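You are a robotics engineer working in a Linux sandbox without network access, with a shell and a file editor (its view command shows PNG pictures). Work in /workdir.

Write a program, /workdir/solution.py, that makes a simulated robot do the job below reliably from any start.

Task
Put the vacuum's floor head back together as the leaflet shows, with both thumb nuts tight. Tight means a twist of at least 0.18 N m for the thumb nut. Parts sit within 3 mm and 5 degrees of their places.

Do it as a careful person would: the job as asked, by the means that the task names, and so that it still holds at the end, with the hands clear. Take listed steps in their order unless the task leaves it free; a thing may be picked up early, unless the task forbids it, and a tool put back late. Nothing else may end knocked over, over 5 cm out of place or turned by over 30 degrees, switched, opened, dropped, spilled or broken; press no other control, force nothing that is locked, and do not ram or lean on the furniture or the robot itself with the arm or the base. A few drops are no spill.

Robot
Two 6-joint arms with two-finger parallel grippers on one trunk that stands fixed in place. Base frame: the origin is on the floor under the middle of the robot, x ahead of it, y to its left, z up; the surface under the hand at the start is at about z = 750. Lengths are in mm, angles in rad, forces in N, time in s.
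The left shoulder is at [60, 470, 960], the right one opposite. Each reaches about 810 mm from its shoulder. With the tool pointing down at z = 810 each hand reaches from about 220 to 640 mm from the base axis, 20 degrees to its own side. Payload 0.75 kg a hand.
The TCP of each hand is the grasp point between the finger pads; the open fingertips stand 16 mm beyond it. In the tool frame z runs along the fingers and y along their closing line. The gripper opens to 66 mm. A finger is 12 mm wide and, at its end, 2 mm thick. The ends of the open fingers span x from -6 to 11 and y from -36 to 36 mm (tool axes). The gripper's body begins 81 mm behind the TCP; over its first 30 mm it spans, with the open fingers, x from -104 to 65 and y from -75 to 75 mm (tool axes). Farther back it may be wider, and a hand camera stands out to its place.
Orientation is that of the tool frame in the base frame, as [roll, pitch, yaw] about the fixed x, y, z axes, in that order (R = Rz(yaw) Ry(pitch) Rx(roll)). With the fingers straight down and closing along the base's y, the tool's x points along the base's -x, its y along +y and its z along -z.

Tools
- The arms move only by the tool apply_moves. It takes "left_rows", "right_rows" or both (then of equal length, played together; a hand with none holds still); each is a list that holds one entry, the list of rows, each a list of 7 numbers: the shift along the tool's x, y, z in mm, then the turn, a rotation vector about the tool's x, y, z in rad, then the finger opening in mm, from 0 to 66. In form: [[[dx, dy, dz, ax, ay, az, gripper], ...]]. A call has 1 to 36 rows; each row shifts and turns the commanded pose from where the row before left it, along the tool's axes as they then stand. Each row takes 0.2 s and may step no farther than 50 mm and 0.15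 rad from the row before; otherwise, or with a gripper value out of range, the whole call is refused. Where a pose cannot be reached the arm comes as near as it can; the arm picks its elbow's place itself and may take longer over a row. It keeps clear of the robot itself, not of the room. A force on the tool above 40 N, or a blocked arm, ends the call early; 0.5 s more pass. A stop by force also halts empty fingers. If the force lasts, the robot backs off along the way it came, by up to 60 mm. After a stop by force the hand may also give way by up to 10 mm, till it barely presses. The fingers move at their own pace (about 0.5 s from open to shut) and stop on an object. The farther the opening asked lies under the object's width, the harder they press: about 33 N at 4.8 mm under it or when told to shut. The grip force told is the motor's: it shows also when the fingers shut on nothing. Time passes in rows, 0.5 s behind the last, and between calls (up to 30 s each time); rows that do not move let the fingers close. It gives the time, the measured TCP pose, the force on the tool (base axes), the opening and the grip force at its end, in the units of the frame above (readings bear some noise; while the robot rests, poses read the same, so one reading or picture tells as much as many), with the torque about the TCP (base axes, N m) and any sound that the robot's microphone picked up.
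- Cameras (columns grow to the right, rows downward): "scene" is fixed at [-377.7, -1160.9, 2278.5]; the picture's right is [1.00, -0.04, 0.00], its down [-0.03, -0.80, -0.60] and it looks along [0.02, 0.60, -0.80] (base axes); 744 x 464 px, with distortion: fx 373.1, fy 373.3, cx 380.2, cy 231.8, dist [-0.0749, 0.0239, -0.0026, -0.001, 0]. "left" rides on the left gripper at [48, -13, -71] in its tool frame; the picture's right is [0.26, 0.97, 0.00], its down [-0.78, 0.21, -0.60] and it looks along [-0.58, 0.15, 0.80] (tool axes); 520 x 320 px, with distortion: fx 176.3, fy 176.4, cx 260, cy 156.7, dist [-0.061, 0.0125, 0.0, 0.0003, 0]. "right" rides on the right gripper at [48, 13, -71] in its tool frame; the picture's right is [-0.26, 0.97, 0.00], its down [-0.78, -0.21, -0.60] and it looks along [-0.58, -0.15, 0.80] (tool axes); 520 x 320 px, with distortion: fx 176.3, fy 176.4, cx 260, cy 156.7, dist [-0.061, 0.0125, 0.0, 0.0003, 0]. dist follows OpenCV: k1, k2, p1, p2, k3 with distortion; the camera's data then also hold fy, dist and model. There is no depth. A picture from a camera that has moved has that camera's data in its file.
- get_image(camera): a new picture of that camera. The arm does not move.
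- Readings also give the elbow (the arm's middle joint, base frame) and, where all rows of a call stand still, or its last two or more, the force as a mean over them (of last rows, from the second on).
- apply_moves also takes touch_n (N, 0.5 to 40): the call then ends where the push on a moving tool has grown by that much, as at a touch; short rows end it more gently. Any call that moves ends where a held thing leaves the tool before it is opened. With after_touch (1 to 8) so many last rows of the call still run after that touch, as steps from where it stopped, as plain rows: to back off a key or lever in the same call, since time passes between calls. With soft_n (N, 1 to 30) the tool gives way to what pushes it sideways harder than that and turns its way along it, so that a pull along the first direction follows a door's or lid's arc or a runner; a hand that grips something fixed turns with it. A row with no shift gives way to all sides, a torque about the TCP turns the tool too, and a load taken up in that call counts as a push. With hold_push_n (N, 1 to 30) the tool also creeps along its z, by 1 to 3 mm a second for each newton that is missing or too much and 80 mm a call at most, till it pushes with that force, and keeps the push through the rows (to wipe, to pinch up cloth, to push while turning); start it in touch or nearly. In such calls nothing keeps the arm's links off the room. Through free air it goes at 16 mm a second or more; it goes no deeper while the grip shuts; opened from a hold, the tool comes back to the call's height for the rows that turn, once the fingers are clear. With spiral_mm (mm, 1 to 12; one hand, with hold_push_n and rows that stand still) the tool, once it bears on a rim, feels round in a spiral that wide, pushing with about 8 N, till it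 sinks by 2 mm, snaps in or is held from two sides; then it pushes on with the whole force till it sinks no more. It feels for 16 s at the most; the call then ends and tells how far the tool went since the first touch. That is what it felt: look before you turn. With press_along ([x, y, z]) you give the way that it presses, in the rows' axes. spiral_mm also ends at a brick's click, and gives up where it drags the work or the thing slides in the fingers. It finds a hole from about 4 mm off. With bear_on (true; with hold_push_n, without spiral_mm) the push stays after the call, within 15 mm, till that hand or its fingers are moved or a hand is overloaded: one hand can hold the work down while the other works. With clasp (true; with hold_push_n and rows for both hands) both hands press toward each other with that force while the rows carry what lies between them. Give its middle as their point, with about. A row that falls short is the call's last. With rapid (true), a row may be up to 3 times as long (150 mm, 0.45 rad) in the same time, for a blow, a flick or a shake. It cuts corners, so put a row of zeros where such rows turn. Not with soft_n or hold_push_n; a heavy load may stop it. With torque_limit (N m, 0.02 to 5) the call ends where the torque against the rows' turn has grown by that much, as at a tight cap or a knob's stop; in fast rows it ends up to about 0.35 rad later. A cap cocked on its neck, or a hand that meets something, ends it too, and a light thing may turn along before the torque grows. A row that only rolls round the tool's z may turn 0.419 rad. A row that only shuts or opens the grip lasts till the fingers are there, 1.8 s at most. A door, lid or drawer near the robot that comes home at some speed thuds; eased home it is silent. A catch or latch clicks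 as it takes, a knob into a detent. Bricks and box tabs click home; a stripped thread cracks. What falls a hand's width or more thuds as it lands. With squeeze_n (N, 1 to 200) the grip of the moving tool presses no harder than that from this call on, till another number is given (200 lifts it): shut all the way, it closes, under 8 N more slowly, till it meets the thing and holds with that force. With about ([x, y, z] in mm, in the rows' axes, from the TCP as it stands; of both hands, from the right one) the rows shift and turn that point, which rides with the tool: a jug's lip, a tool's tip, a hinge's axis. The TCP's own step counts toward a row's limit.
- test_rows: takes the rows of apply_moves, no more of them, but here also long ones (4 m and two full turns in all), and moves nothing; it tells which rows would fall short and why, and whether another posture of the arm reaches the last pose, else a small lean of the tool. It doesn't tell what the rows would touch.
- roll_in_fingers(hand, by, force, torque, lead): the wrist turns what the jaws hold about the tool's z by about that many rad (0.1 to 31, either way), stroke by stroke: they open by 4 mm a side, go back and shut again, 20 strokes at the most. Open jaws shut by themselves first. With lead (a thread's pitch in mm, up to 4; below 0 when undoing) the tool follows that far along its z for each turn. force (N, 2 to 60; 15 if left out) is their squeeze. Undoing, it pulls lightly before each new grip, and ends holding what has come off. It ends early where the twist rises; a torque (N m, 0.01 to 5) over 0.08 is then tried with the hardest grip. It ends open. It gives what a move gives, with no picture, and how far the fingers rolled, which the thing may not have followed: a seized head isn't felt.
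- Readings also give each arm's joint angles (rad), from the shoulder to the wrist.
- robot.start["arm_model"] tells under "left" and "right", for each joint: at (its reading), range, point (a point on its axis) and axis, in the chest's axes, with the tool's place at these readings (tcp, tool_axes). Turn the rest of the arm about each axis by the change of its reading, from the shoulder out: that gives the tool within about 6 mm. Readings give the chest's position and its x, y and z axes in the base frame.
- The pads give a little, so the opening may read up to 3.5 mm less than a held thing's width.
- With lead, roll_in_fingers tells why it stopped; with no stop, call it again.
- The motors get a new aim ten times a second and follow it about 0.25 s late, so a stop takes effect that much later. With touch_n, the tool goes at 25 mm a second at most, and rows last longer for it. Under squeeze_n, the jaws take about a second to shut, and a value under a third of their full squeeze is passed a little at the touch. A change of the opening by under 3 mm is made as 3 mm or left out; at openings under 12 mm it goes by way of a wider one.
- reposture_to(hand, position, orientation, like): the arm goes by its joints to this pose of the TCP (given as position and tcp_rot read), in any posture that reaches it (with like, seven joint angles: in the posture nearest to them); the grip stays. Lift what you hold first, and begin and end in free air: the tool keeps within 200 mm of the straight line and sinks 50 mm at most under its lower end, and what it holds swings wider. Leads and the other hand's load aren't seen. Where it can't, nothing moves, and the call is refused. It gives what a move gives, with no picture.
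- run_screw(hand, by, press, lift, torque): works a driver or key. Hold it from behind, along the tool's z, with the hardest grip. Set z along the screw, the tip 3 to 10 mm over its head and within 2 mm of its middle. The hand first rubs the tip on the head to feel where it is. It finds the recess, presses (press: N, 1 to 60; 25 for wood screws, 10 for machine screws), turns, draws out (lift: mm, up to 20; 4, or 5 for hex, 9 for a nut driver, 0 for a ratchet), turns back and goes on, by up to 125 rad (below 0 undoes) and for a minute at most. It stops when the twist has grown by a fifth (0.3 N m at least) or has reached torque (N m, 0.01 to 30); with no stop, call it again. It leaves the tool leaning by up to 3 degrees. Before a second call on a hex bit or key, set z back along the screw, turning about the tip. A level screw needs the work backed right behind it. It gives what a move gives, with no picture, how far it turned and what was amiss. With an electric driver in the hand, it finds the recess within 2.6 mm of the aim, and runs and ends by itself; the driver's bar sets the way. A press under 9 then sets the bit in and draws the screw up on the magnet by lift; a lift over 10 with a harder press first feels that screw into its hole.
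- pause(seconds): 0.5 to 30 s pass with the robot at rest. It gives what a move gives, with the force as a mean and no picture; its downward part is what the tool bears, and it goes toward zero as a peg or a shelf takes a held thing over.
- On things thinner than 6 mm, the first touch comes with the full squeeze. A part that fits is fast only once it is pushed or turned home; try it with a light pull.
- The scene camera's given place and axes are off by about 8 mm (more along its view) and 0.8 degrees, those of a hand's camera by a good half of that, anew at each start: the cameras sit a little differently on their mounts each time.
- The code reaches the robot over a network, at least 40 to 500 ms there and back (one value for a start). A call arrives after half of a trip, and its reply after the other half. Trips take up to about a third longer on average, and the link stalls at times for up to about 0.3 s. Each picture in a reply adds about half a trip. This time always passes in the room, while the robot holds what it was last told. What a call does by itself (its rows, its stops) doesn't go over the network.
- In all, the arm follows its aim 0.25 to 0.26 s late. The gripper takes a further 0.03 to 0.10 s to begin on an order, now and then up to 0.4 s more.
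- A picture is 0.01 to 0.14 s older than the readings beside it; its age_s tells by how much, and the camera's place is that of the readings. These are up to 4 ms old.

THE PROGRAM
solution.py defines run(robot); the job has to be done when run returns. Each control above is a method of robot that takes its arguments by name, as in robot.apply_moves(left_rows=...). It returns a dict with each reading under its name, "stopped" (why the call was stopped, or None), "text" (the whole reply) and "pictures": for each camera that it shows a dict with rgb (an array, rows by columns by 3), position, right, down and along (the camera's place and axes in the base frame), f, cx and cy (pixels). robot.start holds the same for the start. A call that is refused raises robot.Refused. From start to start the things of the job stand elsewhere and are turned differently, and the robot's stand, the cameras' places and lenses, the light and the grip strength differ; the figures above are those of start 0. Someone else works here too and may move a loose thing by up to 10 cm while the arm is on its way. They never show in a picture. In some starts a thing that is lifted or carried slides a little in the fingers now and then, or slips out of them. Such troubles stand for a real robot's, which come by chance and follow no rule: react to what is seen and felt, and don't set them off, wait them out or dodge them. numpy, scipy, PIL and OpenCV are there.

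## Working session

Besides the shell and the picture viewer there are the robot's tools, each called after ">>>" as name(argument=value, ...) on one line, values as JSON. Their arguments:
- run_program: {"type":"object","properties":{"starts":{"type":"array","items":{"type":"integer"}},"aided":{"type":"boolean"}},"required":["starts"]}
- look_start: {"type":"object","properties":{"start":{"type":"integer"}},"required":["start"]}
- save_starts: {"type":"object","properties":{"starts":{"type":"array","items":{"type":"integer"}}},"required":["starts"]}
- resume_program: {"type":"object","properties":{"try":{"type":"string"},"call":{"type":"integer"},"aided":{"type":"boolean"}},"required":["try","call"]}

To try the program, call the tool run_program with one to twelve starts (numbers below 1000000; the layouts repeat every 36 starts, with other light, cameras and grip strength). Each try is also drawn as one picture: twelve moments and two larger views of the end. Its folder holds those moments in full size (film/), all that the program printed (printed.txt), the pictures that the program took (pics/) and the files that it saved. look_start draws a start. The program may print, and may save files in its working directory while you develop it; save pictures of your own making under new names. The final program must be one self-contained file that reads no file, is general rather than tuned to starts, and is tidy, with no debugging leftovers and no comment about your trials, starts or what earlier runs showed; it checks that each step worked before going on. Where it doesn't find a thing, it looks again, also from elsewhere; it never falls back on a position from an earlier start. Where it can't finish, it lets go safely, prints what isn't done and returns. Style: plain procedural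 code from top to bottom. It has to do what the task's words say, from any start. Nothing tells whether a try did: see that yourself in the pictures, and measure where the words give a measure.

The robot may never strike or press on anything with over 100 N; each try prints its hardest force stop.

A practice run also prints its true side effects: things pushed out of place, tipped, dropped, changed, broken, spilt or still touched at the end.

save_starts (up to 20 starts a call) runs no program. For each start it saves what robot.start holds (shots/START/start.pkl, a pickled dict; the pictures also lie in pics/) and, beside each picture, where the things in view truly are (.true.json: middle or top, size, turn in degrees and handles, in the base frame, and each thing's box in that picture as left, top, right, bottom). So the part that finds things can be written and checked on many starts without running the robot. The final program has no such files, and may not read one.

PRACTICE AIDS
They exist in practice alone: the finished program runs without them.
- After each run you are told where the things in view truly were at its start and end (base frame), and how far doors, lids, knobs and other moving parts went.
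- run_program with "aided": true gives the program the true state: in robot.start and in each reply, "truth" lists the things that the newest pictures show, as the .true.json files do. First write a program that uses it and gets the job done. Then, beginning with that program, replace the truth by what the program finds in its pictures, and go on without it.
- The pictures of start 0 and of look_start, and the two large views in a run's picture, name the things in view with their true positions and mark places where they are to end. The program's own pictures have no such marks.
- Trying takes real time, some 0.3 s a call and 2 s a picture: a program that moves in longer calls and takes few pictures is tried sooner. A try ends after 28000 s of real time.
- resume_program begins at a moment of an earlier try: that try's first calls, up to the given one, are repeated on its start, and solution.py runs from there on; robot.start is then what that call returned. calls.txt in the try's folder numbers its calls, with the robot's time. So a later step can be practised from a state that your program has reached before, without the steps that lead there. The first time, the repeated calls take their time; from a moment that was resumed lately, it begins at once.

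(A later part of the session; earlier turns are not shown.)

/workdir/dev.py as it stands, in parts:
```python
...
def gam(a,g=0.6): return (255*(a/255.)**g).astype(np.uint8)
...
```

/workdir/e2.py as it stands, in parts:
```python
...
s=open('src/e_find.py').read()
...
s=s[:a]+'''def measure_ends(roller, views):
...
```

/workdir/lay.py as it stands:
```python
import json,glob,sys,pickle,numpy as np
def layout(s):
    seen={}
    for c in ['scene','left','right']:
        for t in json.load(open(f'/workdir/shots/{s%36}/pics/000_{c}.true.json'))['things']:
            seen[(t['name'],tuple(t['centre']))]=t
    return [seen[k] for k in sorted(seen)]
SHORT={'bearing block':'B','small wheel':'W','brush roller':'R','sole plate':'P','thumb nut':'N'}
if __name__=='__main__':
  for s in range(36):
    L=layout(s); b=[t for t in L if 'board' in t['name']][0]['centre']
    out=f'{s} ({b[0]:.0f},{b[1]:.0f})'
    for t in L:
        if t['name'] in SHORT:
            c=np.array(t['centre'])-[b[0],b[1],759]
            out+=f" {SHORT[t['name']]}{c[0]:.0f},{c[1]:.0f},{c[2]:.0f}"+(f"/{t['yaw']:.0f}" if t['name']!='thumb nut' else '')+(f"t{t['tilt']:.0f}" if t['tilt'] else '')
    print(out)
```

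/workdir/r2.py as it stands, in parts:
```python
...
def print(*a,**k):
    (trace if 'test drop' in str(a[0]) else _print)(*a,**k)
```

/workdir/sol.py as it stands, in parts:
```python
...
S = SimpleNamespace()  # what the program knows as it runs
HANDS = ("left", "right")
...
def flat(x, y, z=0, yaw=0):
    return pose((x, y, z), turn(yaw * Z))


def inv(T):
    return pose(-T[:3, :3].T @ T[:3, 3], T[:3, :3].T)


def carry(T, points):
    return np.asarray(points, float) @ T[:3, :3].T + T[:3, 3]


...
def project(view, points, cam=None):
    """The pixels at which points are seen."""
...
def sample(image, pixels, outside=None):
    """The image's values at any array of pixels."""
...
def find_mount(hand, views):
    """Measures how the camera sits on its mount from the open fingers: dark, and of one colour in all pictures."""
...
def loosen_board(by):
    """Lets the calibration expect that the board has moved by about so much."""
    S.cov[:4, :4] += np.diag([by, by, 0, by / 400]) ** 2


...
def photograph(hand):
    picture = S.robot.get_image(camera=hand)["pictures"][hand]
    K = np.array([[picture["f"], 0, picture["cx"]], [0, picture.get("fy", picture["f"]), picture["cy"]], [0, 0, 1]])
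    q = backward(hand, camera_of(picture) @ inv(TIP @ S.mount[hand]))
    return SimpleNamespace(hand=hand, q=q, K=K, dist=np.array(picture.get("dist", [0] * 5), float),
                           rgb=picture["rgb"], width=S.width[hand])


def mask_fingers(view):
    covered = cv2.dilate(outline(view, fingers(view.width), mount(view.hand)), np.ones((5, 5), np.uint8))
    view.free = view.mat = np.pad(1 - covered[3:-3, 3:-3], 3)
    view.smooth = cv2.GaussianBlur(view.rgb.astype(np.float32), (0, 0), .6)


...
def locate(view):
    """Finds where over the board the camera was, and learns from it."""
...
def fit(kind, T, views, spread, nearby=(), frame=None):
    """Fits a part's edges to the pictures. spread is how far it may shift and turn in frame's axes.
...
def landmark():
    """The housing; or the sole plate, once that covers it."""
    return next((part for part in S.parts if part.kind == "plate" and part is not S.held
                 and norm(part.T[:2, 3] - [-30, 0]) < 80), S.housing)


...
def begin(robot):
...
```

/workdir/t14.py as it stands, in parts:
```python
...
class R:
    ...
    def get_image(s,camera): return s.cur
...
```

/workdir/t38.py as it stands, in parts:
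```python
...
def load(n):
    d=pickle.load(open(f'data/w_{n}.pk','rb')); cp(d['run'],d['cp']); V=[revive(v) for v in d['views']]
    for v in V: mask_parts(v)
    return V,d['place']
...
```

>>> run_program(starts=[175,176,177,178,179,180,181,182,183,184,185,186])

```text
start 175: the program ran to its end; ended at 1321 s after 604 calls; force stops 0; side effects: none; picture: runs/059_start175/film.png
truly, at the start (base frame, mm): bearing block middle [317.0, -1.0, 777.0], turned 38.0 degrees; small wheel middle [309.0, -110.0, 779.0], turned -30.0 degrees; bearing block middle [590.0, 215.0, 777.0], turned -92.0 degrees; small wheel middle [630.0, -266.0, 779.0], turned -88.0 degrees; brush roller middle [503.0, 245.0, 775.0], turned -4.0 degrees; sole plate middle [530.0, -245.0, 774.0], turned -90.0 degrees; thumb nut middle [299.0, -259.0, 765.0], turned 74.0 degrees; thumb nut middle [345.0, -320.0, 765.0], turned 32.0 degrees; floor head housing middle [483.0, 50.0, 781.0], turned -90.0 degrees; vacuum repair board middle [485.0, 50.0, 764.0], turned -90.0 degrees
truly, at the end (base frame, mm): bearing block middle [415.0, -57.0, 781.0], turned -92.0 degrees; small wheel middle [482.0, 155.0, 785.0], turned 88.0 degrees; bearing block middle [423.0, 175.0, 781.0], turned 88.0 degrees; small wheel middle [476.0, -40.0, 785.0], turned -92.0 degrees; brush roller middle [419.0, 62.0, 783.0], turned -92.0 degrees; sole plate middle [450.0, 59.0, 796.0], turned -92.0 degrees; thumb nut middle [481.0, 109.0, 798.0], turned 150.0 degrees; thumb nut middle [477.0, 5.0, 798.0], turned 39.0 degrees; floor head housing middle [479.0, 57.0, 781.0], turned -92.0 degrees; vacuum repair board middle [480.0, 56.0, 764.0], turned -92.0 degrees
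Mishap: the left arm was stopped: stopped in row 6 (left hand): the held thing left the tool; the commanded pose is now the measured one.
The floor head is together and both nuts are tight.

start 176: the program ran to its end; ended at 1333 s after 668 calls; force stops 0; side effects: none; picture: runs/059_start176/film.png
truly, at the start (base frame, mm): bearing block middle [353.0, 307.0, 777.0], turned -54.0 degrees; small wheel middle [348.0, -84.0, 779.0], turned -10.0 degrees; bearing block middle [350.0, 207.0, 777.0], turned -6.0 degrees; small wheel middle [355.0, -147.0, 779.0], turned 54.0 degrees; brush roller middle [470.0, 394.0, 775.0], turned 82.0 degrees; sole plate middle [580.0, -245.0, 774.0], turned -90.0 degrees; thumb nut middle [480.0, -180.0, 765.0], turned 71.0 degrees; thumb nut middle [374.0, -231.0, 765.0], turned -42.0 degrees; floor head housing middle [534.0, 50.0, 781.0], turned -90.0 degrees; vacuum repair board middle [535.0, 50.0, 764.0], turned -90.0 degrees
truly, at the end (base frame, mm): bearing block middle [470.0, 174.0, 781.0], turned -92.0 degrees; small wheel middle [529.0, 154.0, 785.0], turned 88.0 degrees; bearing block middle [461.0, -58.0, 781.0], turned -92.0 degrees; small wheel middle [522.0, -43.0, 785.0], turned 87.0 degrees; brush roller middle [465.0, 59.0, 783.0], turned 88.0 degrees; sole plate middle [497.0, 58.0, 796.0], turned -92.0 degrees; thumb nut middle [528.0, 108.0, 798.0], turned 51.0 degrees; thumb nut middle [524.0, 4.0, 798.0], turned -26.0 degrees; floor head housing middle [526.0, 56.0, 781.0], turned -92.0 degrees
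The floor head is together and both nuts are tight.

start 177: the program ran to its end; ended at 1200 s after 609 calls; force stops 0; side effects: none; picture: runs/059_start177/film.png
truly, at the start (base frame, mm): bearing block middle [315.0, 255.0, 777.0], turned 71.0 degrees; small wheel middle [615.0, -20.0, 779.0], turned -20.0 degrees; bearing block middle [333.0, 352.0, 777.0], turned -46.0 degrees; small wheel middle [336.0, 72.0, 779.0], turned 99.0 degrees; brush roller middle [572.0, 379.0, 775.0], turned 74.0 degrees; sole plate middle [497.0, -198.0, 769.0], turned -5.0 degrees; thumb nut middle [328.0, -35.0, 765.0], turned -136.0 degrees; thumb nut middle [433.0, -70.0, 765.0], turned 147.0 degrees; floor head housing middle [483.0, 100.0, 781.0], turned -90.0 degrees; vacuum repair board middle [485.0, 100.0, 764.0], turned -90.0 degrees
truly, at the end (base frame, mm): bearing block middle [405.0, -11.0, 781.0], turned -92.0 degrees; small wheel middle [465.0, 5.0, 785.0], turned 87.0 degrees; bearing block middle [415.0, 221.0, 781.0], turned -92.0 degrees; small wheel middle [473.0, 201.0, 785.0], turned 88.0 degrees; brush roller middle [410.0, 105.0, 783.0], turned 87.0 degrees; sole plate middle [441.0, 105.0, 796.0], turned -92.0 degrees; thumb nut middle [472.0, 155.0, 798.0], turned -128.0 degrees; thumb nut middle [467.0, 51.0, 798.0], turned 82.0 degrees; floor head housing middle [470.0, 103.0, 781.0], turned -92.0 degrees; vacuum repair board middle [471.0, 103.0, 764.0], turned -92.0 degrees
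The floor head is together and both nuts are tight.

start 178: the program ran to its end; ended at 1364 s after 691 calls; force stops 0; side effects: none; picture: runs/059_start178/film.png
truly, at the start (base frame, mm): bearing block middle [406.0, 229.0, 777.0], turned 27.0 degrees; small wheel middle [381.0, 7.0, 779.0], turned 64.0 degrees; bearing block middle [422.0, 377.0, 777.0], turned -27.0 degrees; small wheel middle [470.0, -241.0, 779.0], turned -5.0 degrees; brush roller middle [610.0, 347.0, 775.0], turned -58.0 degrees; sole plate middle [580.0, -245.0, 774.0], turned -90.0 degrees; thumb nut middle [669.0, -198.0, 765.0], turned 167.0 degrees; thumb nut middle [338.0, -195.0, 762.0], turned 97.0 degrees; floor head housing middle [533.0, 50.0, 781.0], turned -90.0 degrees; vacuum repair board middle [535.0, 50.0, 764.0], turned -90.0 degrees
truly, at the end (base frame, mm): bearing block middle [461.0, -55.0, 781.0], turned -91.0 degrees; small wheel middle [524.0, 159.0, 785.0], turned 89.0 degrees; bearing block middle [464.0, 177.0, 781.0], turned 89.0 degrees; small wheel middle [521.0, -38.0, 785.0], turned -91.0 degrees; brush roller middle [463.0, 62.0, 783.0], turned -90.0 degrees; sole plate middle [494.0, 62.0, 796.0], turned -91.0 degrees; thumb nut middle [523.0, 113.0, 798.0], turned -110.0 degrees; thumb nut middle [522.0, 9.0, 798.0], turned -90.0 degrees; floor head housing middle [523.0, 61.0, 781.0], turned -91.0 degrees; vacuum repair board middle [524.0, 60.0, 764.0], turned -91.0 degrees
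Mishap: the left arm was stopped: stopped in row 5 (left hand): the held thing left the tool; the commanded pose is now the measured one.
The floor head is together and both nuts are tight.

start 179: the program ran to its end; ended at 1459 s after 660 calls; force stops 0; side effects: none; picture: runs/059_start179/film.png
truly, at the start (base frame, mm): bearing block middle [321.0, 33.0, 777.0], turned 1.0 degrees; small wheel middle [306.0, -425.0, 779.0], turned -86.0 degrees; bearing block middle [337.0, 281.0, 777.0], turned 29.0 degrees; small wheel middle [617.0, -166.0, 779.0], turned -165.0 degrees; brush roller middle [578.0, 224.0, 775.0], turned -86.0 degrees; sole plate middle [530.0, -345.0, 774.0], turned -90.0 degrees; thumb nut middle [289.0, -259.0, 761.0], turned 107.0 degrees; thumb nut middle [621.0, -285.0, 765.0], turned 136.0 degrees; floor head housing middle [484.0, -50.0, 781.0], turned -90.0 degrees; vacuum repair board middle [485.0, -50.0, 764.0], turned -90.0 degrees
truly, at the end (base frame, mm): bearing block middle [414.0, -162.0, 781.0], turned -90.0 degrees; small wheel middle [474.0, -143.0, 785.0], turned -90.0 degrees; bearing block middle [415.0, 71.0, 781.0], turned 89.0 degrees; small wheel middle [475.0, 53.0, 785.0], turned -90.0 degrees; brush roller middle [415.0, -49.0, 783.0], turned -90.0 degrees; sole plate middle [447.0, -45.0, 796.0], turned -91.0 degrees; thumb nut middle [475.0, 6.0, 798.0], turned 146.0 degrees; thumb nut middle [475.0, -98.0, 798.0], turned 141.0 degrees; floor head housing middle [475.0, -46.0, 781.0], turned -90.0 degrees; vacuum repair board middle [476.0, -45.0, 764.0], turned -90.0 degrees
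Mishap: the left arm was stopped: stopped in row 6 (left hand): the held thing left the tool; the commanded pose is now the measured one.
Mishap: the right arm was stopped: stopped in row 7 (right hand): the held thing left the tool; the commanded pose is now the measured one.
The floor head is together and both nuts are tight.

start 180: the program ran to its end; ended at 1262 s after 610 calls; force stops 0; side effects: none; picture: runs/059_start180/film.png
truly, at the start (base frame, mm): bearing block middle [371.0, 345.0, 777.0], turned 52.0 degrees; small wheel middle [303.0, -333.0, 779.0], turned -46.0 degrees; bearing block middle [304.0, 74.0, 777.0], turned 138.0 degrees; small wheel middle [625.0, -118.0, 779.0], turned 130.0 degrees; brush roller middle [575.0, 250.0, 775.0], turned -178.0 degrees; sole plate middle [530.0, -295.0, 774.0], turned -90.0 degrees; thumb nut middle [343.0, -408.0, 765.0], turned -4.0 degrees; thumb nut middle [422.0, -162.0, 765.0], turned 165.0 degrees; floor head housing middle [484.0, 0.0, 781.0], turned -90.0 degrees; vacuum repair board middle [485.0, 0.0, 764.0], turned -90.0 degrees
truly, at the end (base frame, mm): bearing block middle [409.0, 117.0, 781.0], turned 90.0 degrees; small wheel middle [470.0, -97.0, 785.0], turned -91.0 degrees; bearing block middle [410.0, -115.0, 781.0], turned 90.0 degrees; small wheel middle [469.0, 98.0, 785.0], turned -90.0 degrees; brush roller middle [409.0, 1.0, 783.0], turned 90.0 degrees; sole plate middle [441.0, 2.0, 796.0], turned -90.0 degrees; thumb nut middle [470.0, -51.0, 798.0], turned 42.0 degrees; thumb nut middle [469.0, 53.0, 798.0], turned 145.0 degrees
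The floor head is together and both nuts are tight.

start 181: the program ran to its end; ended at 1248 s after 608 calls; force stops 0; side effects: none; picture: runs/059_start181/film.png
truly, at the start (base frame, mm): bearing block middle [325.0, 236.0, 777.0], turned 177.0 degrees; small wheel middle [315.0, -296.0, 779.0], turned 14.0 degrees; bearing block middle [311.0, 52.0, 777.0], turned 84.0 degrees; small wheel middle [306.0, -222.0, 779.0], turned -131.0 degrees; brush roller middle [523.0, 283.0, 775.0], turned 132.0 degrees; sole plate middle [530.0, -295.0, 774.0], turned -90.0 degrees; thumb nut middle [299.0, -351.0, 765.0], turned 62.0 degrees; thumb nut middle [432.0, -429.0, 765.0], turned 55.0 degrees; floor head housing middle [484.0, 0.0, 781.0], turned -90.0 degrees; vacuum repair board middle [485.0, 0.0, 764.0], turned -90.0 degrees
truly, at the end (base frame, mm): bearing block middle [421.0, 116.0, 781.0], turned -90.0 degrees; small wheel middle [482.0, -99.0, 785.0], turned -90.0 degrees; bearing block middle [422.0, -116.0, 781.0], turned 90.0 degrees; small wheel middle [481.0, 98.0, 785.0], turned 90.0 degrees; brush roller middle [422.0, -1.0, 783.0], turned 90.0 degrees; sole plate middle [453.0, 1.0, 796.0], turned -90.0 degrees; thumb nut middle [482.0, 52.0, 798.0], turned 131.0 degrees; thumb nut middle [482.0, -52.0, 798.0], turned 69.0 degrees
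Mishap: the wheel is not where it was.
The floor head is together and both nuts are tight.

start 182: the program ran to its end; ended at 1603 s after 672 calls; force stops 0; side effects: none; picture: runs/059_start182/film.png
truly, at the start (base frame, mm): bearing block middle [341.0, 284.0, 777.0], turned -90.0 degrees; small wheel middle [409.0, -262.0, 779.0], turned 46.0 degrees; bearing block middle [282.0, 94.0, 768.0], turned 12.0 degrees; small wheel middle [344.0, -390.0, 779.0], turned 57.0 degrees; brush roller middle [460.0, 235.0, 775.0], turned 178.0 degrees; sole plate middle [572.0, -345.0, 772.0], turned -109.0 degrees; thumb nut middle [358.0, -190.0, 765.0], turned -143.0 degrees; thumb nut middle [318.0, -308.0, 765.0], turned -152.0 degrees; floor head housing middle [484.0, -50.0, 781.0], turned -90.0 degrees; vacuum repair board middle [485.0, -50.0, 764.0], turned -90.0 degrees
truly, at the end (base frame, mm): bearing block middle [413.0, 60.0, 781.0], turned -90.0 degrees; small wheel middle [473.0, 43.0, 785.0], turned -89.0 degrees; bearing block middle [413.0, -172.0, 781.0], turned -90.0 degrees; small wheel middle [473.0, -154.0, 785.0], turned 91.0 degrees; brush roller middle [414.0, -57.0, 783.0], turned 90.0 degrees; sole plate middle [445.0, -56.0, 796.0], turned -90.0 degrees; thumb nut middle [473.0, -3.0, 798.0], turned -131.0 degrees; thumb nut middle [473.0, -107.0, 798.0], turned 177.0 degrees; floor head housing middle [473.0, -55.0, 781.0], turned -90.0 degrees; vacuum repair board middle [474.0, -54.0, 764.0], turned -90.0 degrees
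The floor head is together and both nuts are tight.

start 183: the program ran to its end; ended at 1164 s after 582 calls; force stops 0; side effects: none; picture: runs/059_start183/film.png
truly, at the start (base frame, mm): bearing block middle [402.0, 336.0, 777.0], turned 68.0 degrees; small wheel middle [372.0, 28.0, 779.0], turned 52.0 degrees; bearing block middle [371.0, 125.0, 777.0], turned 129.0 degrees; small wheel middle [362.0, -208.0, 779.0], turned -9.0 degrees; brush roller middle [580.0, 270.0, 775.0], turned -16.0 degrees; sole plate middle [580.0, -295.0, 774.0], turned -90.0 degrees; thumb nut middle [364.0, -156.0, 765.0], turned -123.0 degrees; thumb nut middle [655.0, -135.0, 765.0], turned 64.0 degrees; floor head housing middle [534.0, 0.0, 781.0], turned -90.0 degrees; vacuum repair board middle [535.0, 0.0, 764.0], turned -90.0 degrees
truly, at the end (base frame, mm): bearing block middle [461.0, 105.0, 781.0], turned 94.0 degrees; small wheel middle [522.0, 91.0, 785.0], turned 93.0 degrees; bearing block middle [475.0, -126.0, 781.0], turned 94.0 degrees; small wheel middle [534.0, -105.0, 785.0], turned -87.0 degrees; brush roller middle [468.0, -9.0, 783.0], turned -87.0 degrees; sole plate middle [500.0, -8.0, 796.0], turned -86.0 degrees; thumb nut middle [532.0, -59.0, 798.0], turned -164.0 degrees; thumb nut middle [525.0, 45.0, 798.0], turned 75.0 degrees
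Mishap: the left arm was stopped: stopped in row 6 (left hand): the held thing left the tool; the commanded pose is now the measured one.
The floor head is together and both nuts are tight.

start 184: the program ran to its end; ended at 1221 s after 632 calls; force stops 0; side effects: none; picture: runs/059_start184/film.png
truly, at the start (base frame, mm): bearing block middle [346.0, 14.0, 777.0], turned 178.0 degrees; small wheel middle [369.0, -382.0, 779.0], turned 124.0 degrees; bearing block middle [313.0, 188.0, 777.0], turned 29.0 degrees; small wheel middle [347.0, -99.0, 779.0], turned 139.0 degrees; brush roller middle [435.0, 286.0, 775.0], turned -47.0 degrees; sole plate middle [530.0, -245.0, 774.0], turned -90.0 degrees; thumb nut middle [432.0, -207.0, 765.0], turned -180.0 degrees; thumb nut middle [379.0, -309.0, 765.0], turned -61.0 degrees; floor head housing middle [484.0, 50.0, 781.0], turned -90.0 degrees; vacuum repair board middle [485.0, 50.0, 764.0], turned -90.0 degrees
truly, at the end (base frame, mm): bearing block middle [411.0, -62.0, 781.0], turned 89.0 degrees; small wheel middle [472.0, -45.0, 785.0], turned 88.0 degrees; bearing block middle [416.0, 171.0, 781.0], turned 89.0 degrees; small wheel middle [475.0, 151.0, 785.0], turned -91.0 degrees; brush roller middle [413.0, 54.0, 783.0], turned -91.0 degrees; sole plate middle [445.0, 53.0, 796.0], turned -91.0 degrees; thumb nut middle [475.0, 105.0, 798.0], turned -149.0 degrees; thumb nut middle [473.0, 1.0, 798.0], turned -45.0 degrees; floor head housing middle [474.0, 53.0, 781.0], turned -91.0 degrees; vacuum repair board middle [475.0, 52.0, 764.0], turned -91.0 degrees
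The floor head is together and both nuts are tight.

start 185: the program ran to its end; ended at 1473 s after 631 calls; force stops 0; side effects: none; picture: runs/059_start185/film.png
truly, at the start (base frame, mm): bearing block middle [331.0, 259.0, 777.0], turned 29.0 degrees; small wheel middle [624.0, -260.0, 779.0], turned 165.0 degrees; bearing block middle [334.0, 101.0, 777.0], turned 29.0 degrees; small wheel middle [411.0, -172.0, 779.0], turned 33.0 degrees; brush roller middle [519.0, 425.0, 775.0], turned 134.0 degrees; sole plate middle [530.0, -245.0, 774.0], turned -90.0 degrees; thumb nut middle [300.0, -347.0, 765.0], turned 138.0 degrees; thumb nut middle [289.0, -285.0, 761.0], turned 151.0 degrees; floor head housing middle [484.0, 50.0, 781.0], turned -90.0 degrees; vacuum repair board middle [485.0, 50.0, 764.0], turned -90.0 degrees
truly, at the end (base frame, mm): bearing block middle [422.0, 166.0, 781.0], turned 89.0 degrees; small wheel middle [478.0, -50.0, 785.0], turned 89.0 degrees; bearing block middle [418.0, -66.0, 781.0], turned -91.0 degrees; small wheel middle [481.0, 147.0, 785.0], turned -90.0 degrees; brush roller middle [420.0, 50.0, 783.0], turned 89.0 degrees; sole plate middle [451.0, 50.0, 796.0], turned -91.0 degrees; thumb nut middle [479.0, -3.0, 798.0], turned -155.0 degrees; thumb nut middle [480.0, 101.0, 798.0], turned 111.0 degrees; floor head housing middle [480.0, 49.0, 781.0], turned -91.0 degrees; vacuum repair board middle [481.0, 48.0, 764.0], turned -91.0 degrees
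Mishap: the wheel is not where it was.
The floor head is together and both nuts are tight.

start 186: the program ran to its end; ended at 1219 s after 609 calls; force stops 0; side effects: none; picture: runs/059_start186/film.png
truly, at the start (base frame, mm): bearing block middle [388.0, 339.0, 777.0], turned 164.0 degrees; small wheel middle [397.0, 88.0, 779.0], turned 155.0 degrees; bearing block middle [408.0, 406.0, 777.0], turned -176.0 degrees; small wheel middle [477.0, -290.0, 779.0], turned -13.0 degrees; brush roller middle [579.0, 298.0, 775.0], turned -50.0 degrees; sole plate middle [580.0, -245.0, 774.0], turned -90.0 degrees; thumb nut middle [335.0, -303.0, 759.0], turned 66.0 degrees; thumb nut middle [451.0, -367.0, 765.0], turned -31.0 degrees; floor head housing middle [534.0, 50.0, 781.0], turned -90.0 degrees; vacuum repair board middle [535.0, 50.0, 764.0], turned -90.0 degrees
truly, at the end (base frame, mm): bearing block middle [468.0, -65.0, 781.0], turned 90.0 degrees; small wheel middle [527.0, 150.0, 785.0], turned -90.0 degrees; bearing block middle [467.0, 167.0, 781.0], turned -90.0 degrees; small wheel middle [528.0, -46.0, 785.0], turned -89.0 degrees; brush roller middle [467.0, 49.0, 783.0], turned -90.0 degrees; sole plate middle [499.0, 52.0, 796.0], turned -90.0 degrees; thumb nut middle [527.0, 103.0, 798.0], turned 130.0 degrees; thumb nut middle [528.0, -1.0, 798.0], turned -36.0 degrees; floor head housing middle [528.0, 51.0, 781.0], turned -90.0 degrees
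The floor head is together and both nuts are tight.
```

```bash
cd /workdir; cp solution.py old/v10/final_059.py; cat > t47.py <<'E'
import glob,sys,cv2,numpy as np
run=glob.glob(f'runs/{sys.argv[1]}*')[0]; a,b=int(sys.argv[2]),int(sys.argv[3]); sc=float(sys.argv[4]); nc=int(1600/(520*sc))
N=[int(l.split()[0]) for l in open(run+'/calls.txt') if 'get_image' in l]
P=sorted([p for p in glob.glob(run+'/pics/*.png') if not '/000_' in p],key=lambda p:int(p.split('/')[-1].split('_')[0]))
ims=[]
for n,p in zip(N,P):
    if a<=n<=b:
        im=cv2.resize(cv2.imread(p),None,fx=sc,fy=sc,interpolation=cv2.INTER_AREA); cv2.putText(im,f'{n} {p.split("/")[-1]}',(5,15),0,.5,(0,255,255),1); ims.append(im)
while len(ims)%nc: ims.append(ims[0]*0)
cv2.imwrite('pics/m.png',np.vstack([np.hstack(ims[i:i+nc]) for i in range(0,len(ims),nc)]))
E
python t47.py 059_start179 215 420 .5
```

```text
(no output)
```

View /workdir/pics/m.png

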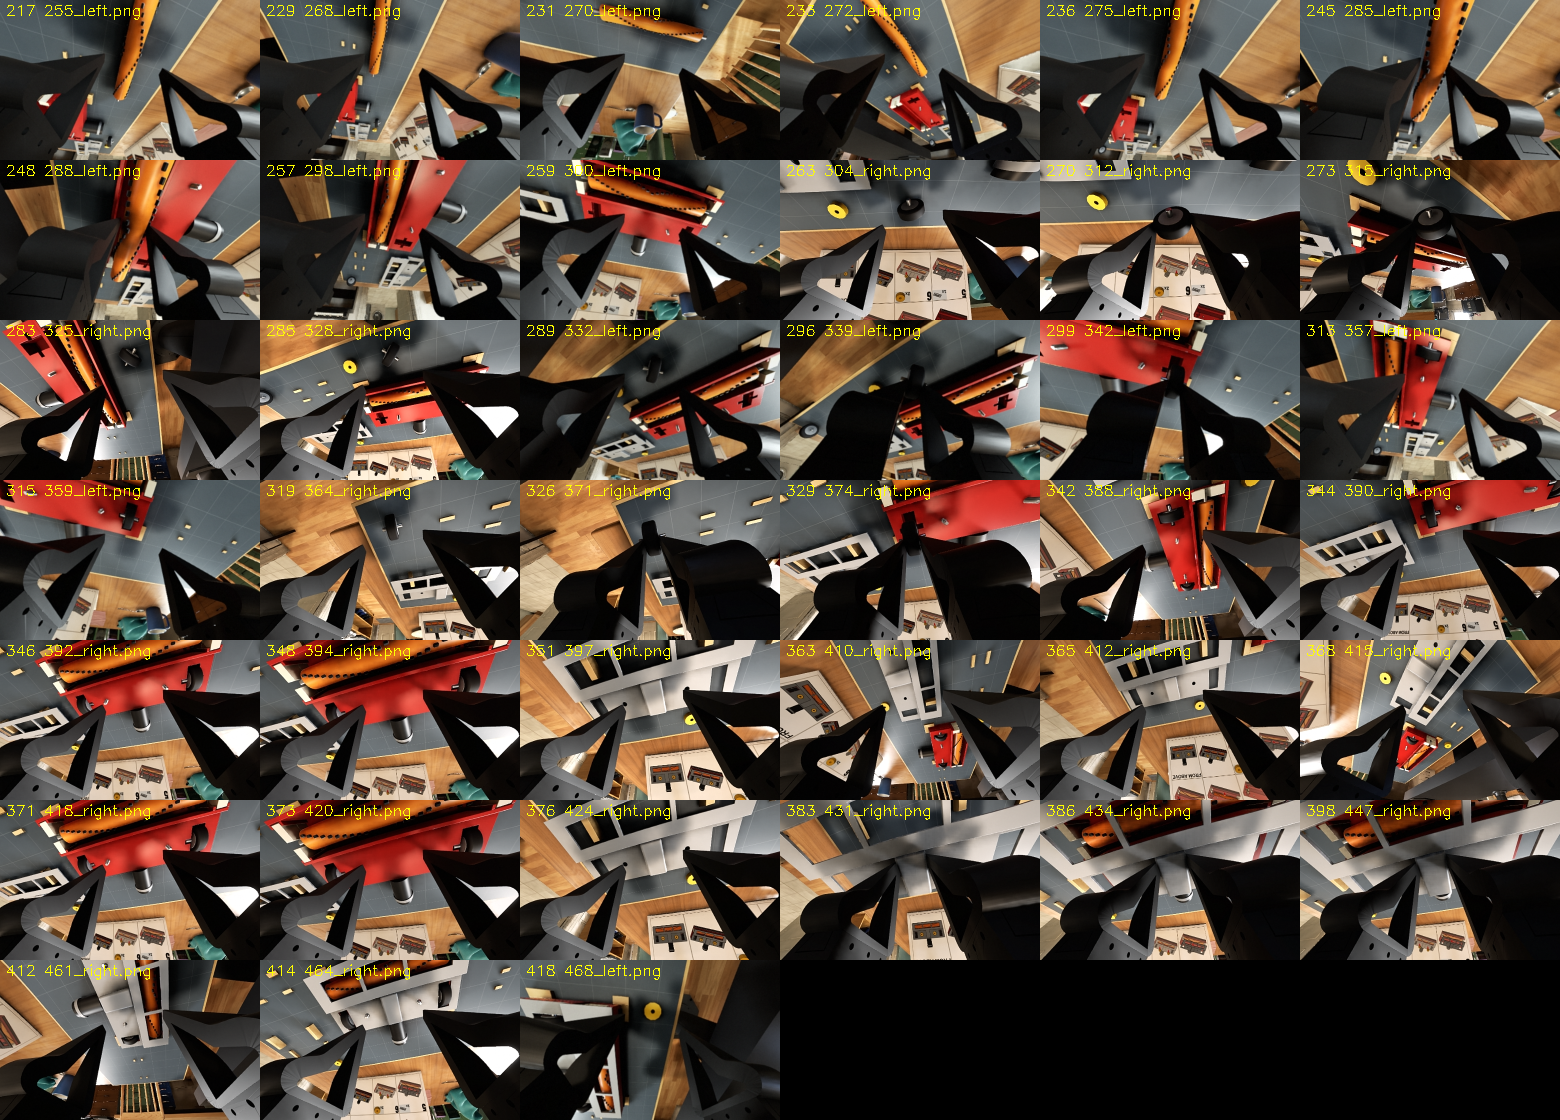

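```bash
cd /workdir; grep get_image runs/059_start179/calls.txt | tail -12 | tr '\n' ';'; echo; grep get_image runs/059_start175/calls.txt | awk '{printf "%s ",$1}'; cat > solution.py <<'E'
def run(robot):
    for c in ("left", "right", "scene"):
        T = robot.get_image(camera=c).get("truth") or []
        T = T["things"] if isinstance(T, dict) else T
        print(c, [(t["name"][-6:], t["centre"]) for t in T if any(k in t["name"] for k in ("roller", "block", "housing"))])
E
```

```text
561 1228.1 s get_image;571 1253.7 s get_image;578 1274.7 s get_image;584 1290.9 s get_image;590 1307.2 s get_image;597 1330.0 s get_image;604 1348.0 s get_image;611 1360.2 s get_image;629 1390.6 s get_image;642 1416.6 s get_image;646 1429.8 s get_image;659 1453.3 s get_image;
3 5 7 9 11 13 16 18 20 22 24 26 28 30 32 34 36 38 40 43 45 47 49 51 53 55 59 66 69 78 80 83 102 104 106 108 110 112 114 116 119 121 123 125 127 129 131 134 143 146 157 159 162 169 173 180 186 188 192 199 202 207 213 215 219 231 233 236 239 247 250 261 263 266 274 277 290 292 296 303 306 318 320 322 324 327 334 337 347 349 352 359 362 372 374 378 385 388 393 398 400 411 418 424 430 437 443 449 456 462 475 482 485 490 495 497 508 517 523 530 536 542 548 556 562 570 585 589 603 
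```

>>> resume_program(try="059_start179", call=259, aided=true)

```text
start 179: the program ran to its end; ended at 552 s after 3 calls; force stops 0; side effects: none; picture: runs/060_start179/film.png
truly, at the start (base frame, mm): bearing block middle [321.0, 33.0, 777.0], turned 1.0 degrees; small wheel middle [306.0, -425.0, 779.0], turned -86.0 degrees; bearing block middle [337.0, 281.0, 777.0], turned 29.0 degrees; small wheel middle [617.0, -166.0, 779.0], turned -165.0 degrees; brush roller middle [578.0, 224.0, 775.0], turned -86.0 degrees; sole plate middle [530.0, -345.0, 774.0], turned -90.0 degrees; thumb nut middle [289.0, -259.0, 761.0], turned 107.0 degrees; thumb nut middle [621.0, -285.0, 765.0], turned 136.0 degrees; floor head housing middle [484.0, -50.0, 781.0], turned -90.0 degrees; vacuum repair board middle [485.0, -50.0, 764.0], turned -90.0 degrees
truly, at the end (base frame, mm): bearing block middle [368.0, -128.0, 781.0], turned -91.0 degrees; small wheel middle [288.0, -392.0, 779.0], turned -92.0 degrees; bearing block middle [370.0, 105.0, 781.0], turned 89.0 degrees; small wheel middle [564.0, -131.0, 779.0], turned -165.0 degrees; brush roller middle [369.0, -12.0, 783.0], turned -90.0 degrees; sole plate middle [475.0, -308.0, 774.0], turned -91.0 degrees; thumb nut middle [287.0, -131.0, 765.0], turned 22.0 degrees; thumb nut middle [567.0, -248.0, 765.0], turned 136.0 degrees; floor head housing middle [429.0, -12.0, 781.0], turned -91.0 degrees; vacuum repair board middle [432.0, -11.0, 764.0], turned -91.0 degrees; floor head leaflet middle [800.0, -180.0, 883.0], turned -93.0 degrees
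left [(' block', [368.0, -128.0, 781.0]), (' block', [370.0, 105.0, 781.0]), ('roller', [369.0, -12.0, 783.0]), ('ousing', [429.0, -12.0, 781.0])]
right [(' block', [368.0, -128.0, 781.0]), (' block', [370.0, 105.0, 781.0]), ('roller', [369.0, -12.0, 783.0]), ('ousing', [429.0, -12.0, 781.0])]
scene [(' block', [368.0, -128.0, 781.0]), (' block', [370.0, 105.0, 781.0]), ('roller', [369.0, -12.0, 783.0]), ('ousing', [429.0, -12.0, 781.0])]
```

>>> resume_program(try="059_start179", call=414, aided=true)

```text
start 179: the program ran to its end; ended at 880 s after 3 calls; force stops 0; side effects: none; picture: runs/061_start179/film.png
truly, at the start (base frame, mm): bearing block middle [321.0, 33.0, 777.0], turned 1.0 degrees; small wheel middle [306.0, -425.0, 779.0], turned -86.0 degrees; bearing block middle [337.0, 281.0, 777.0], turned 29.0 degrees; small wheel middle [617.0, -166.0, 779.0], turned -165.0 degrees; brush roller middle [578.0, 224.0, 775.0], turned -86.0 degrees; sole plate middle [530.0, -345.0, 774.0], turned -90.0 degrees; thumb nut middle [289.0, -259.0, 761.0], turned 107.0 degrees; thumb nut middle [621.0, -285.0, 765.0], turned 136.0 degrees; floor head housing middle [484.0, -50.0, 781.0], turned -90.0 degrees; vacuum repair board middle [485.0, -50.0, 764.0], turned -90.0 degrees
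truly, at the end (base frame, mm): bearing block middle [368.0, -128.0, 781.0], turned -91.0 degrees; small wheel middle [428.0, -111.0, 785.0], turned -90.0 degrees; bearing block middle [369.0, 105.0, 781.0], turned 89.0 degrees; small wheel middle [430.0, 86.0, 785.0], turned -92.0 degrees; brush roller middle [369.0, -12.0, 783.0], turned -90.0 degrees; sole plate middle [481.0, -158.0, 787.0], turned -108.0 degrees; thumb nut middle [287.0, -131.0, 765.0], turned 22.0 degrees; thumb nut middle [567.0, -248.0, 765.0], turned 136.0 degrees; floor head housing middle [429.0, -12.0, 781.0], turned -91.0 degrees; vacuum repair board middle [432.0, -11.0, 764.0], turned -91.0 degrees; floor head leaflet middle [800.0, -180.0, 883.0], turned -93.0 degrees
left [(' block', [368.0, -128.0, 781.0]), (' block', [369.0, 105.0, 781.0]), ('roller', [369.0, -12.0, 783.0]), ('ousing', [429.0, -12.0, 781.0])]
right [(' block', [368.0, -128.0, 781.0]), (' block', [369.0, 105.0, 781.0]), ('roller', [369.0, -12.0, 783.0]), ('ousing', [429.0, -12.0, 781.0])]
scene [(' block', [368.0, -128.0, 781.0]), (' block', [369.0, 105.0, 781.0]), ('roller', [369.0, -12.0, 783.0]), ('ousing', [429.0, -12.0, 781.0])]
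```

>>> save_starts(starts=[175,179,186,164,170,172])

```text
shots/175: start.pkl, pics/000_scene.true.json, pics/000_right.true.json, pics/000_left.true.json
shots/179: start.pkl, pics/000_scene.true.json, pics/000_right.true.json, pics/000_left.true.json
shots/186: start.pkl, pics/000_scene.true.json, pics/000_right.true.json, pics/000_left.true.json
shots/164: start.pkl, pics/000_scene.true.json, pics/000_right.true.json, pics/000_left.true.json
shots/170: start.pkl, pics/000_scene.true.json, pics/000_right.true.json, pics/000_left.true.json
shots/172: start.pkl, pics/000_scene.true.json, pics/000_right.true.json, pics/000_left.true.json
```

```bash
cd /workdir; cp old/v10/final_059.py solution.py; cat runs/059_start179/pics/464_right.json; python t47.py 059_start179 410 700 .5
```

```text
{"position": [368.9, 7.8, 965.8], "right": [0.3392, 0.9403, 0.0245], "down": [0.7587, -0.289, 0.5839], "along": [0.5562, -0.1795, -0.8114], "f": 176.3, "cx": 260.0, "cy": 156.7, "fy": 176.4, "dist": [-0.061, 0.0125, 0.0, 0.0003, 0], "model": "radial", "age_s": 0.038}
```

View /workdir/pics/m.png

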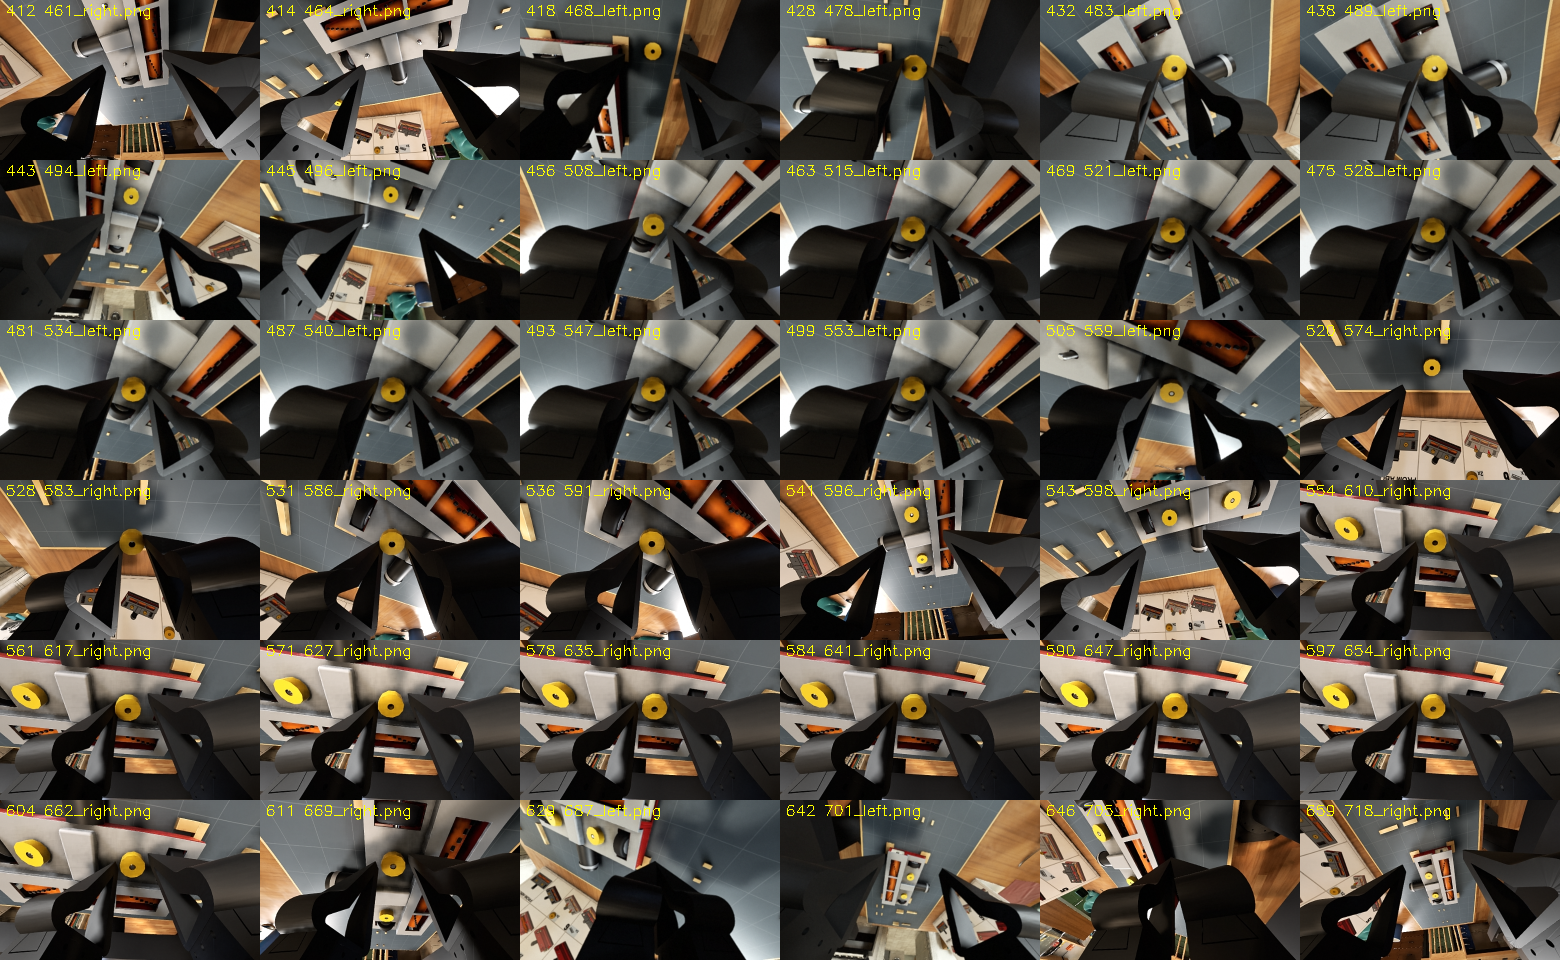

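```bash
cd /workdir; cat > t48.py <<'E'
# unwrap the roller in the pictures of a final-build run
from dv import *
import json,sol
sol.say=lambda *a:None
run=glob.glob(f'runs/{sys.argv[1]}*')[0]; st=run.split('start')[1]; picks=[tuple(map(int,(a+':66').split(':')[:2])) for a in sys.argv[3].split(',')]; platefrom=int(sys.argv[2])
N=[int(l.split()[0]) for l in open(run+'/calls.txt') if 'get_image' in l]
P=dict(zip(N,sorted([p for p in glob.glob(run+'/pics/*.png') if not '/000_' in p],key=lambda p:int(p.split('/')[-1].split('_')[0]))))
class R:
    start=pickle.load(open(f'shots/{st}/start.pkl','rb'))
    def get_image(s,camera): return {'pictures':{camera:{**json.load(open(s.p[:-3]+'json')),'rgb':cv2.imread(s.p)[...,::-1].copy()}}}
r=R(); begin(r)
def pic(n,w=66):
    r.p=P[n]; h='left' if 'left' in r.p else 'right'; S.width[h]=w; return photograph(h)
for h in HANDS: find_mount(h,[pic(n) for n in [n for n in N if h in P[n]][:5]])
S.cal[:2]=425,0; S.cov[:2,:2]=np.eye(2)*400
rows=[]
for n,w in picks:
    if n>=platefrom and not S.parts: S.parts.append(SimpleNamespace(kind='plate',T=flat(-32,0,37),place=flat(-30,0,37),done=True))
    if n>N[-1]-45: loosen_board(40)
    v=pic(n,w); mask_fingers(v); locate(v); m=landmark()
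    T,share,count=fit(m.kind,m.T,[v],[3,3,1,.005,.005,.01]); H=T@inv(m.place)
    y=np.arange(120,-120,-.16); a=np.arange(-1.3,1.3,.03)[:,None]
    X3=np.stack(np.broadcast_arrays(-62+14.8*np.sin(a),y,24.2+14.8*np.cos(a)),-1)
    px=project(v,carry(H,X3)); im=gam(sample(v.rgb,px,0)*(sample(v.free,px,0)>0)[...,None]).copy()
    for yy in range(-100,101,20): im[:,int((120-yy)/.16)]=(0,255,255)
    cv2.putText(im,f'{n} {v.located} {share:.2f}',(0,15),0,.45,(0,255,0),1); rows.append(im); print(n,v.located,share,H[:3,3],S.cal[:4])
cv2.imwrite('pics/m.png',np.vstack(rows)[...,::-1])
E
python t48.py 059_start179 410 257,259,283,285,346,373,412,414,443,456:35,499:35,541,554:35,611:35
```

```text
257 True 0.6733493897050719 [-1.26 -0.09  0.12] [427.43  -3.34 758.58   0.02]
259 True 0.7013743315397399 [-0.91 -0.91 -0.32] [430.65  -2.37 758.73   0.01]
283 True 0.6145865268220899 [-1.16 -0.6   0.21] [421.07  -9.73 758.59  -0.02]
285 True 0.6343107074195441 [-1.26 -0.77  0.08] [421.1   -9.37 758.72  -0.02]
346 True 0.7370604662366491 [-1.24 -0.49 -0.09] [423.29  -8.26 759.12  -0.  ]
373 True 0.7209657970138137 [-1.31 -0.5  -0.02] [423.16  -8.35 759.11  -0.  ]
412 True 0.8052664893952172 [-3.94 -0.15  0.13] [423.43  -7.98 759.56  -0.  ]
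414 True 0.8036486257644655 [-4.03  0.16  0.29] [423.24  -8.18 759.22  -0.  ]
443 True 0.8205944375018728 [-2.86  0.19  0.05] [423.81  -8.4  759.1   -0.  ]
456 True 0.6606080666556656 [-2.97  0.58  0.35] [423.32  -7.88 758.48  -0.  ]
499 True 0.6243642669510493 [-4.4   1.13  0.77] [423.73  -8.21 758.72  -0.  ]
541 True 0.766470479594749 [-4.31 -0.46  0.09] [423.93  -8.32 758.98  -0.  ]
554 True 0.688782061958146 [-4.27  0.62  0.44] [424.11  -8.29 758.34  -0.  ]
611 True 0.6305155576974885 [-3.52 -0.55  0.4 ] [424.21  -8.25 758.15  -0.  ]
```

View /workdir/pics/m.png

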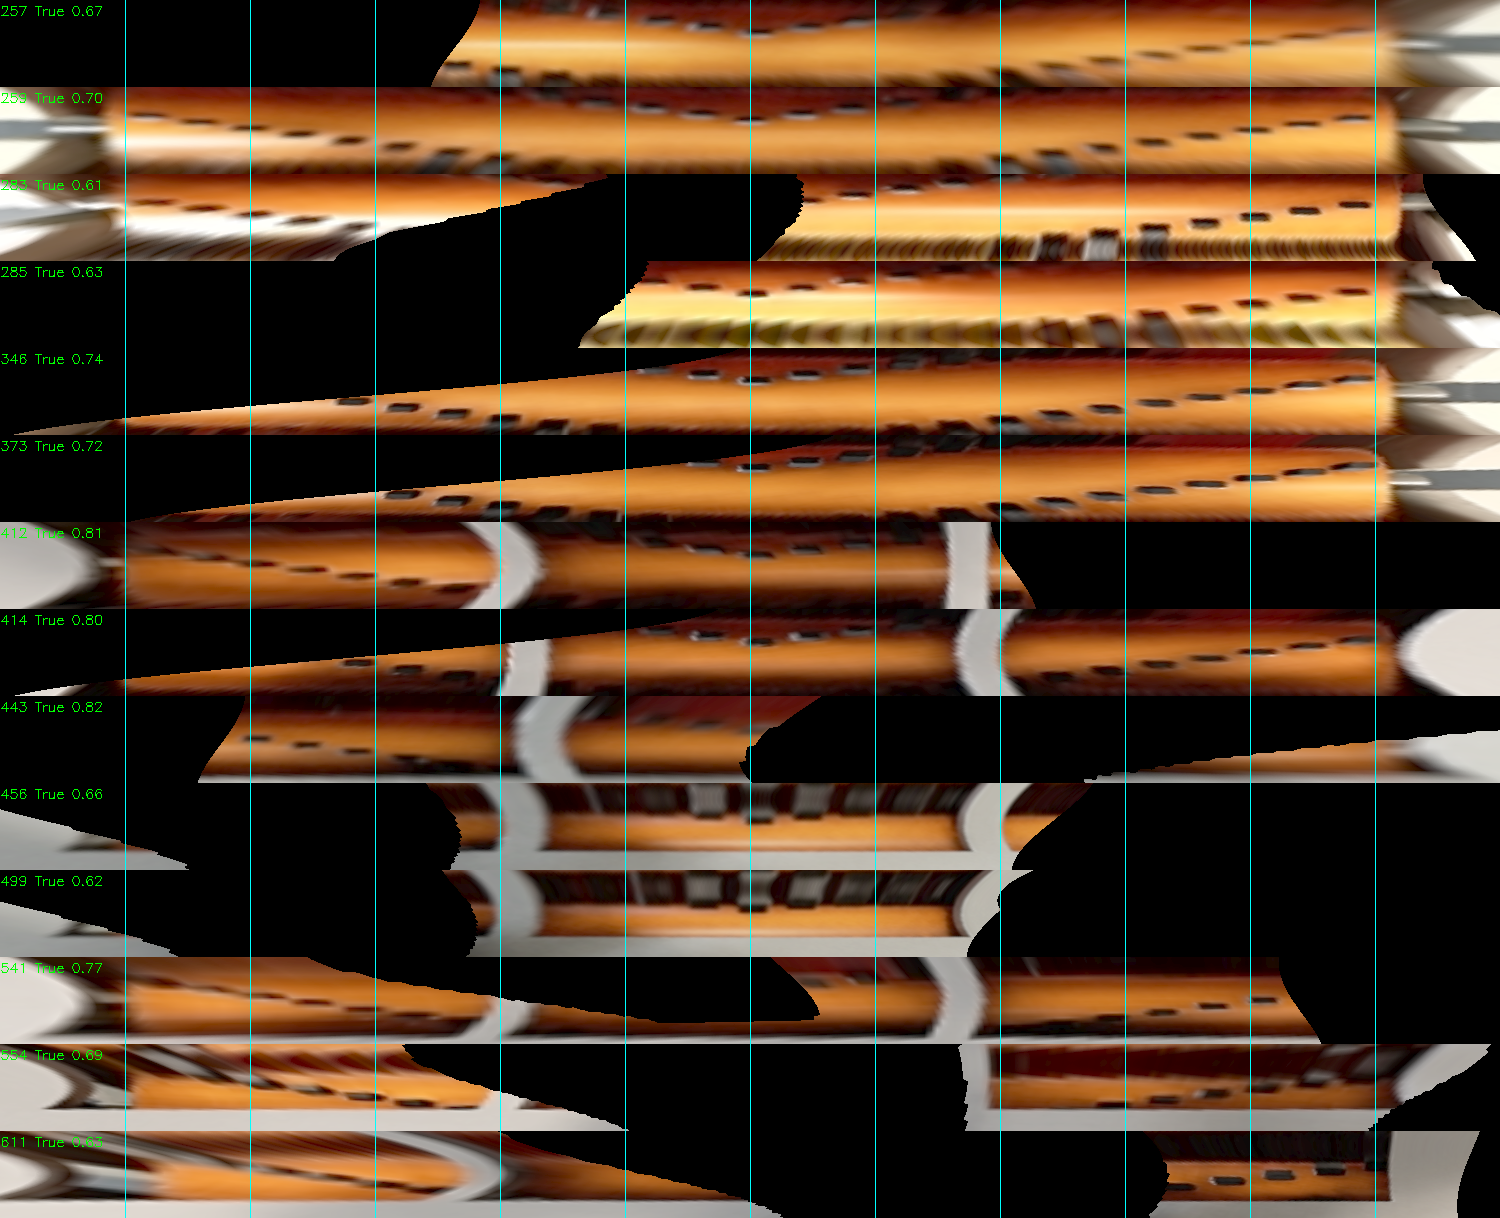

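```bash
cd /workdir; python t48.py 059_start179 410 412,414,443,456:35,487:35,499:35,505:35,541,554:35,561:35,571:35,578:35,584:35,590:35,597:35,604:35,611:35 >/dev/null; python -c "
import cv2; im=cv2.imread('pics/m.png'); cv2.imwrite('pics/m.png',cv2.resize(im[87*3:],None,fx=1,fy=.6,interpolation=cv2.INTER_AREA))"; sed -n 596,628p runs/059_start179/calls.txt | tr '\n' ';'
```

```text
596 1329.8 s apply_moves;597 1330.0 s get_image;598 1332.0 s apply_moves;599 1333.7 s apply_moves;600 1340.7 s apply_moves;601 1342.5 s apply_moves;602 1346.4 s apply_moves;603 1347.8 s apply_moves;604 1348.0 s get_image;605 1349.5 s apply_moves;606 1351.3 s apply_moves;607 1355.5 s apply_moves;608 1357.2 s apply_moves;609 1358.6 s apply_moves;610 1360.0 s apply_moves;611 1360.2 s get_image;612 1362.2 s apply_moves;613 1363.5 s apply_moves;614 1364.9 s apply_moves;615 1366.2 s apply_moves;616 1367.6 s apply_moves;617 1369.0 s apply_moves;618 1370.3 s apply_moves;619 1371.7 s apply_moves;620 1373.0 s apply_moves;621 1374.4 s apply_moves;622 1375.8 s apply_moves;623 1377.1 s apply_moves;624 1378.7 s apply_moves;625 1380.8 s apply_moves;626 1385.7 s apply_moves;627 1388.8 s apply_moves;628 1390.4 s apply_moves;
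```

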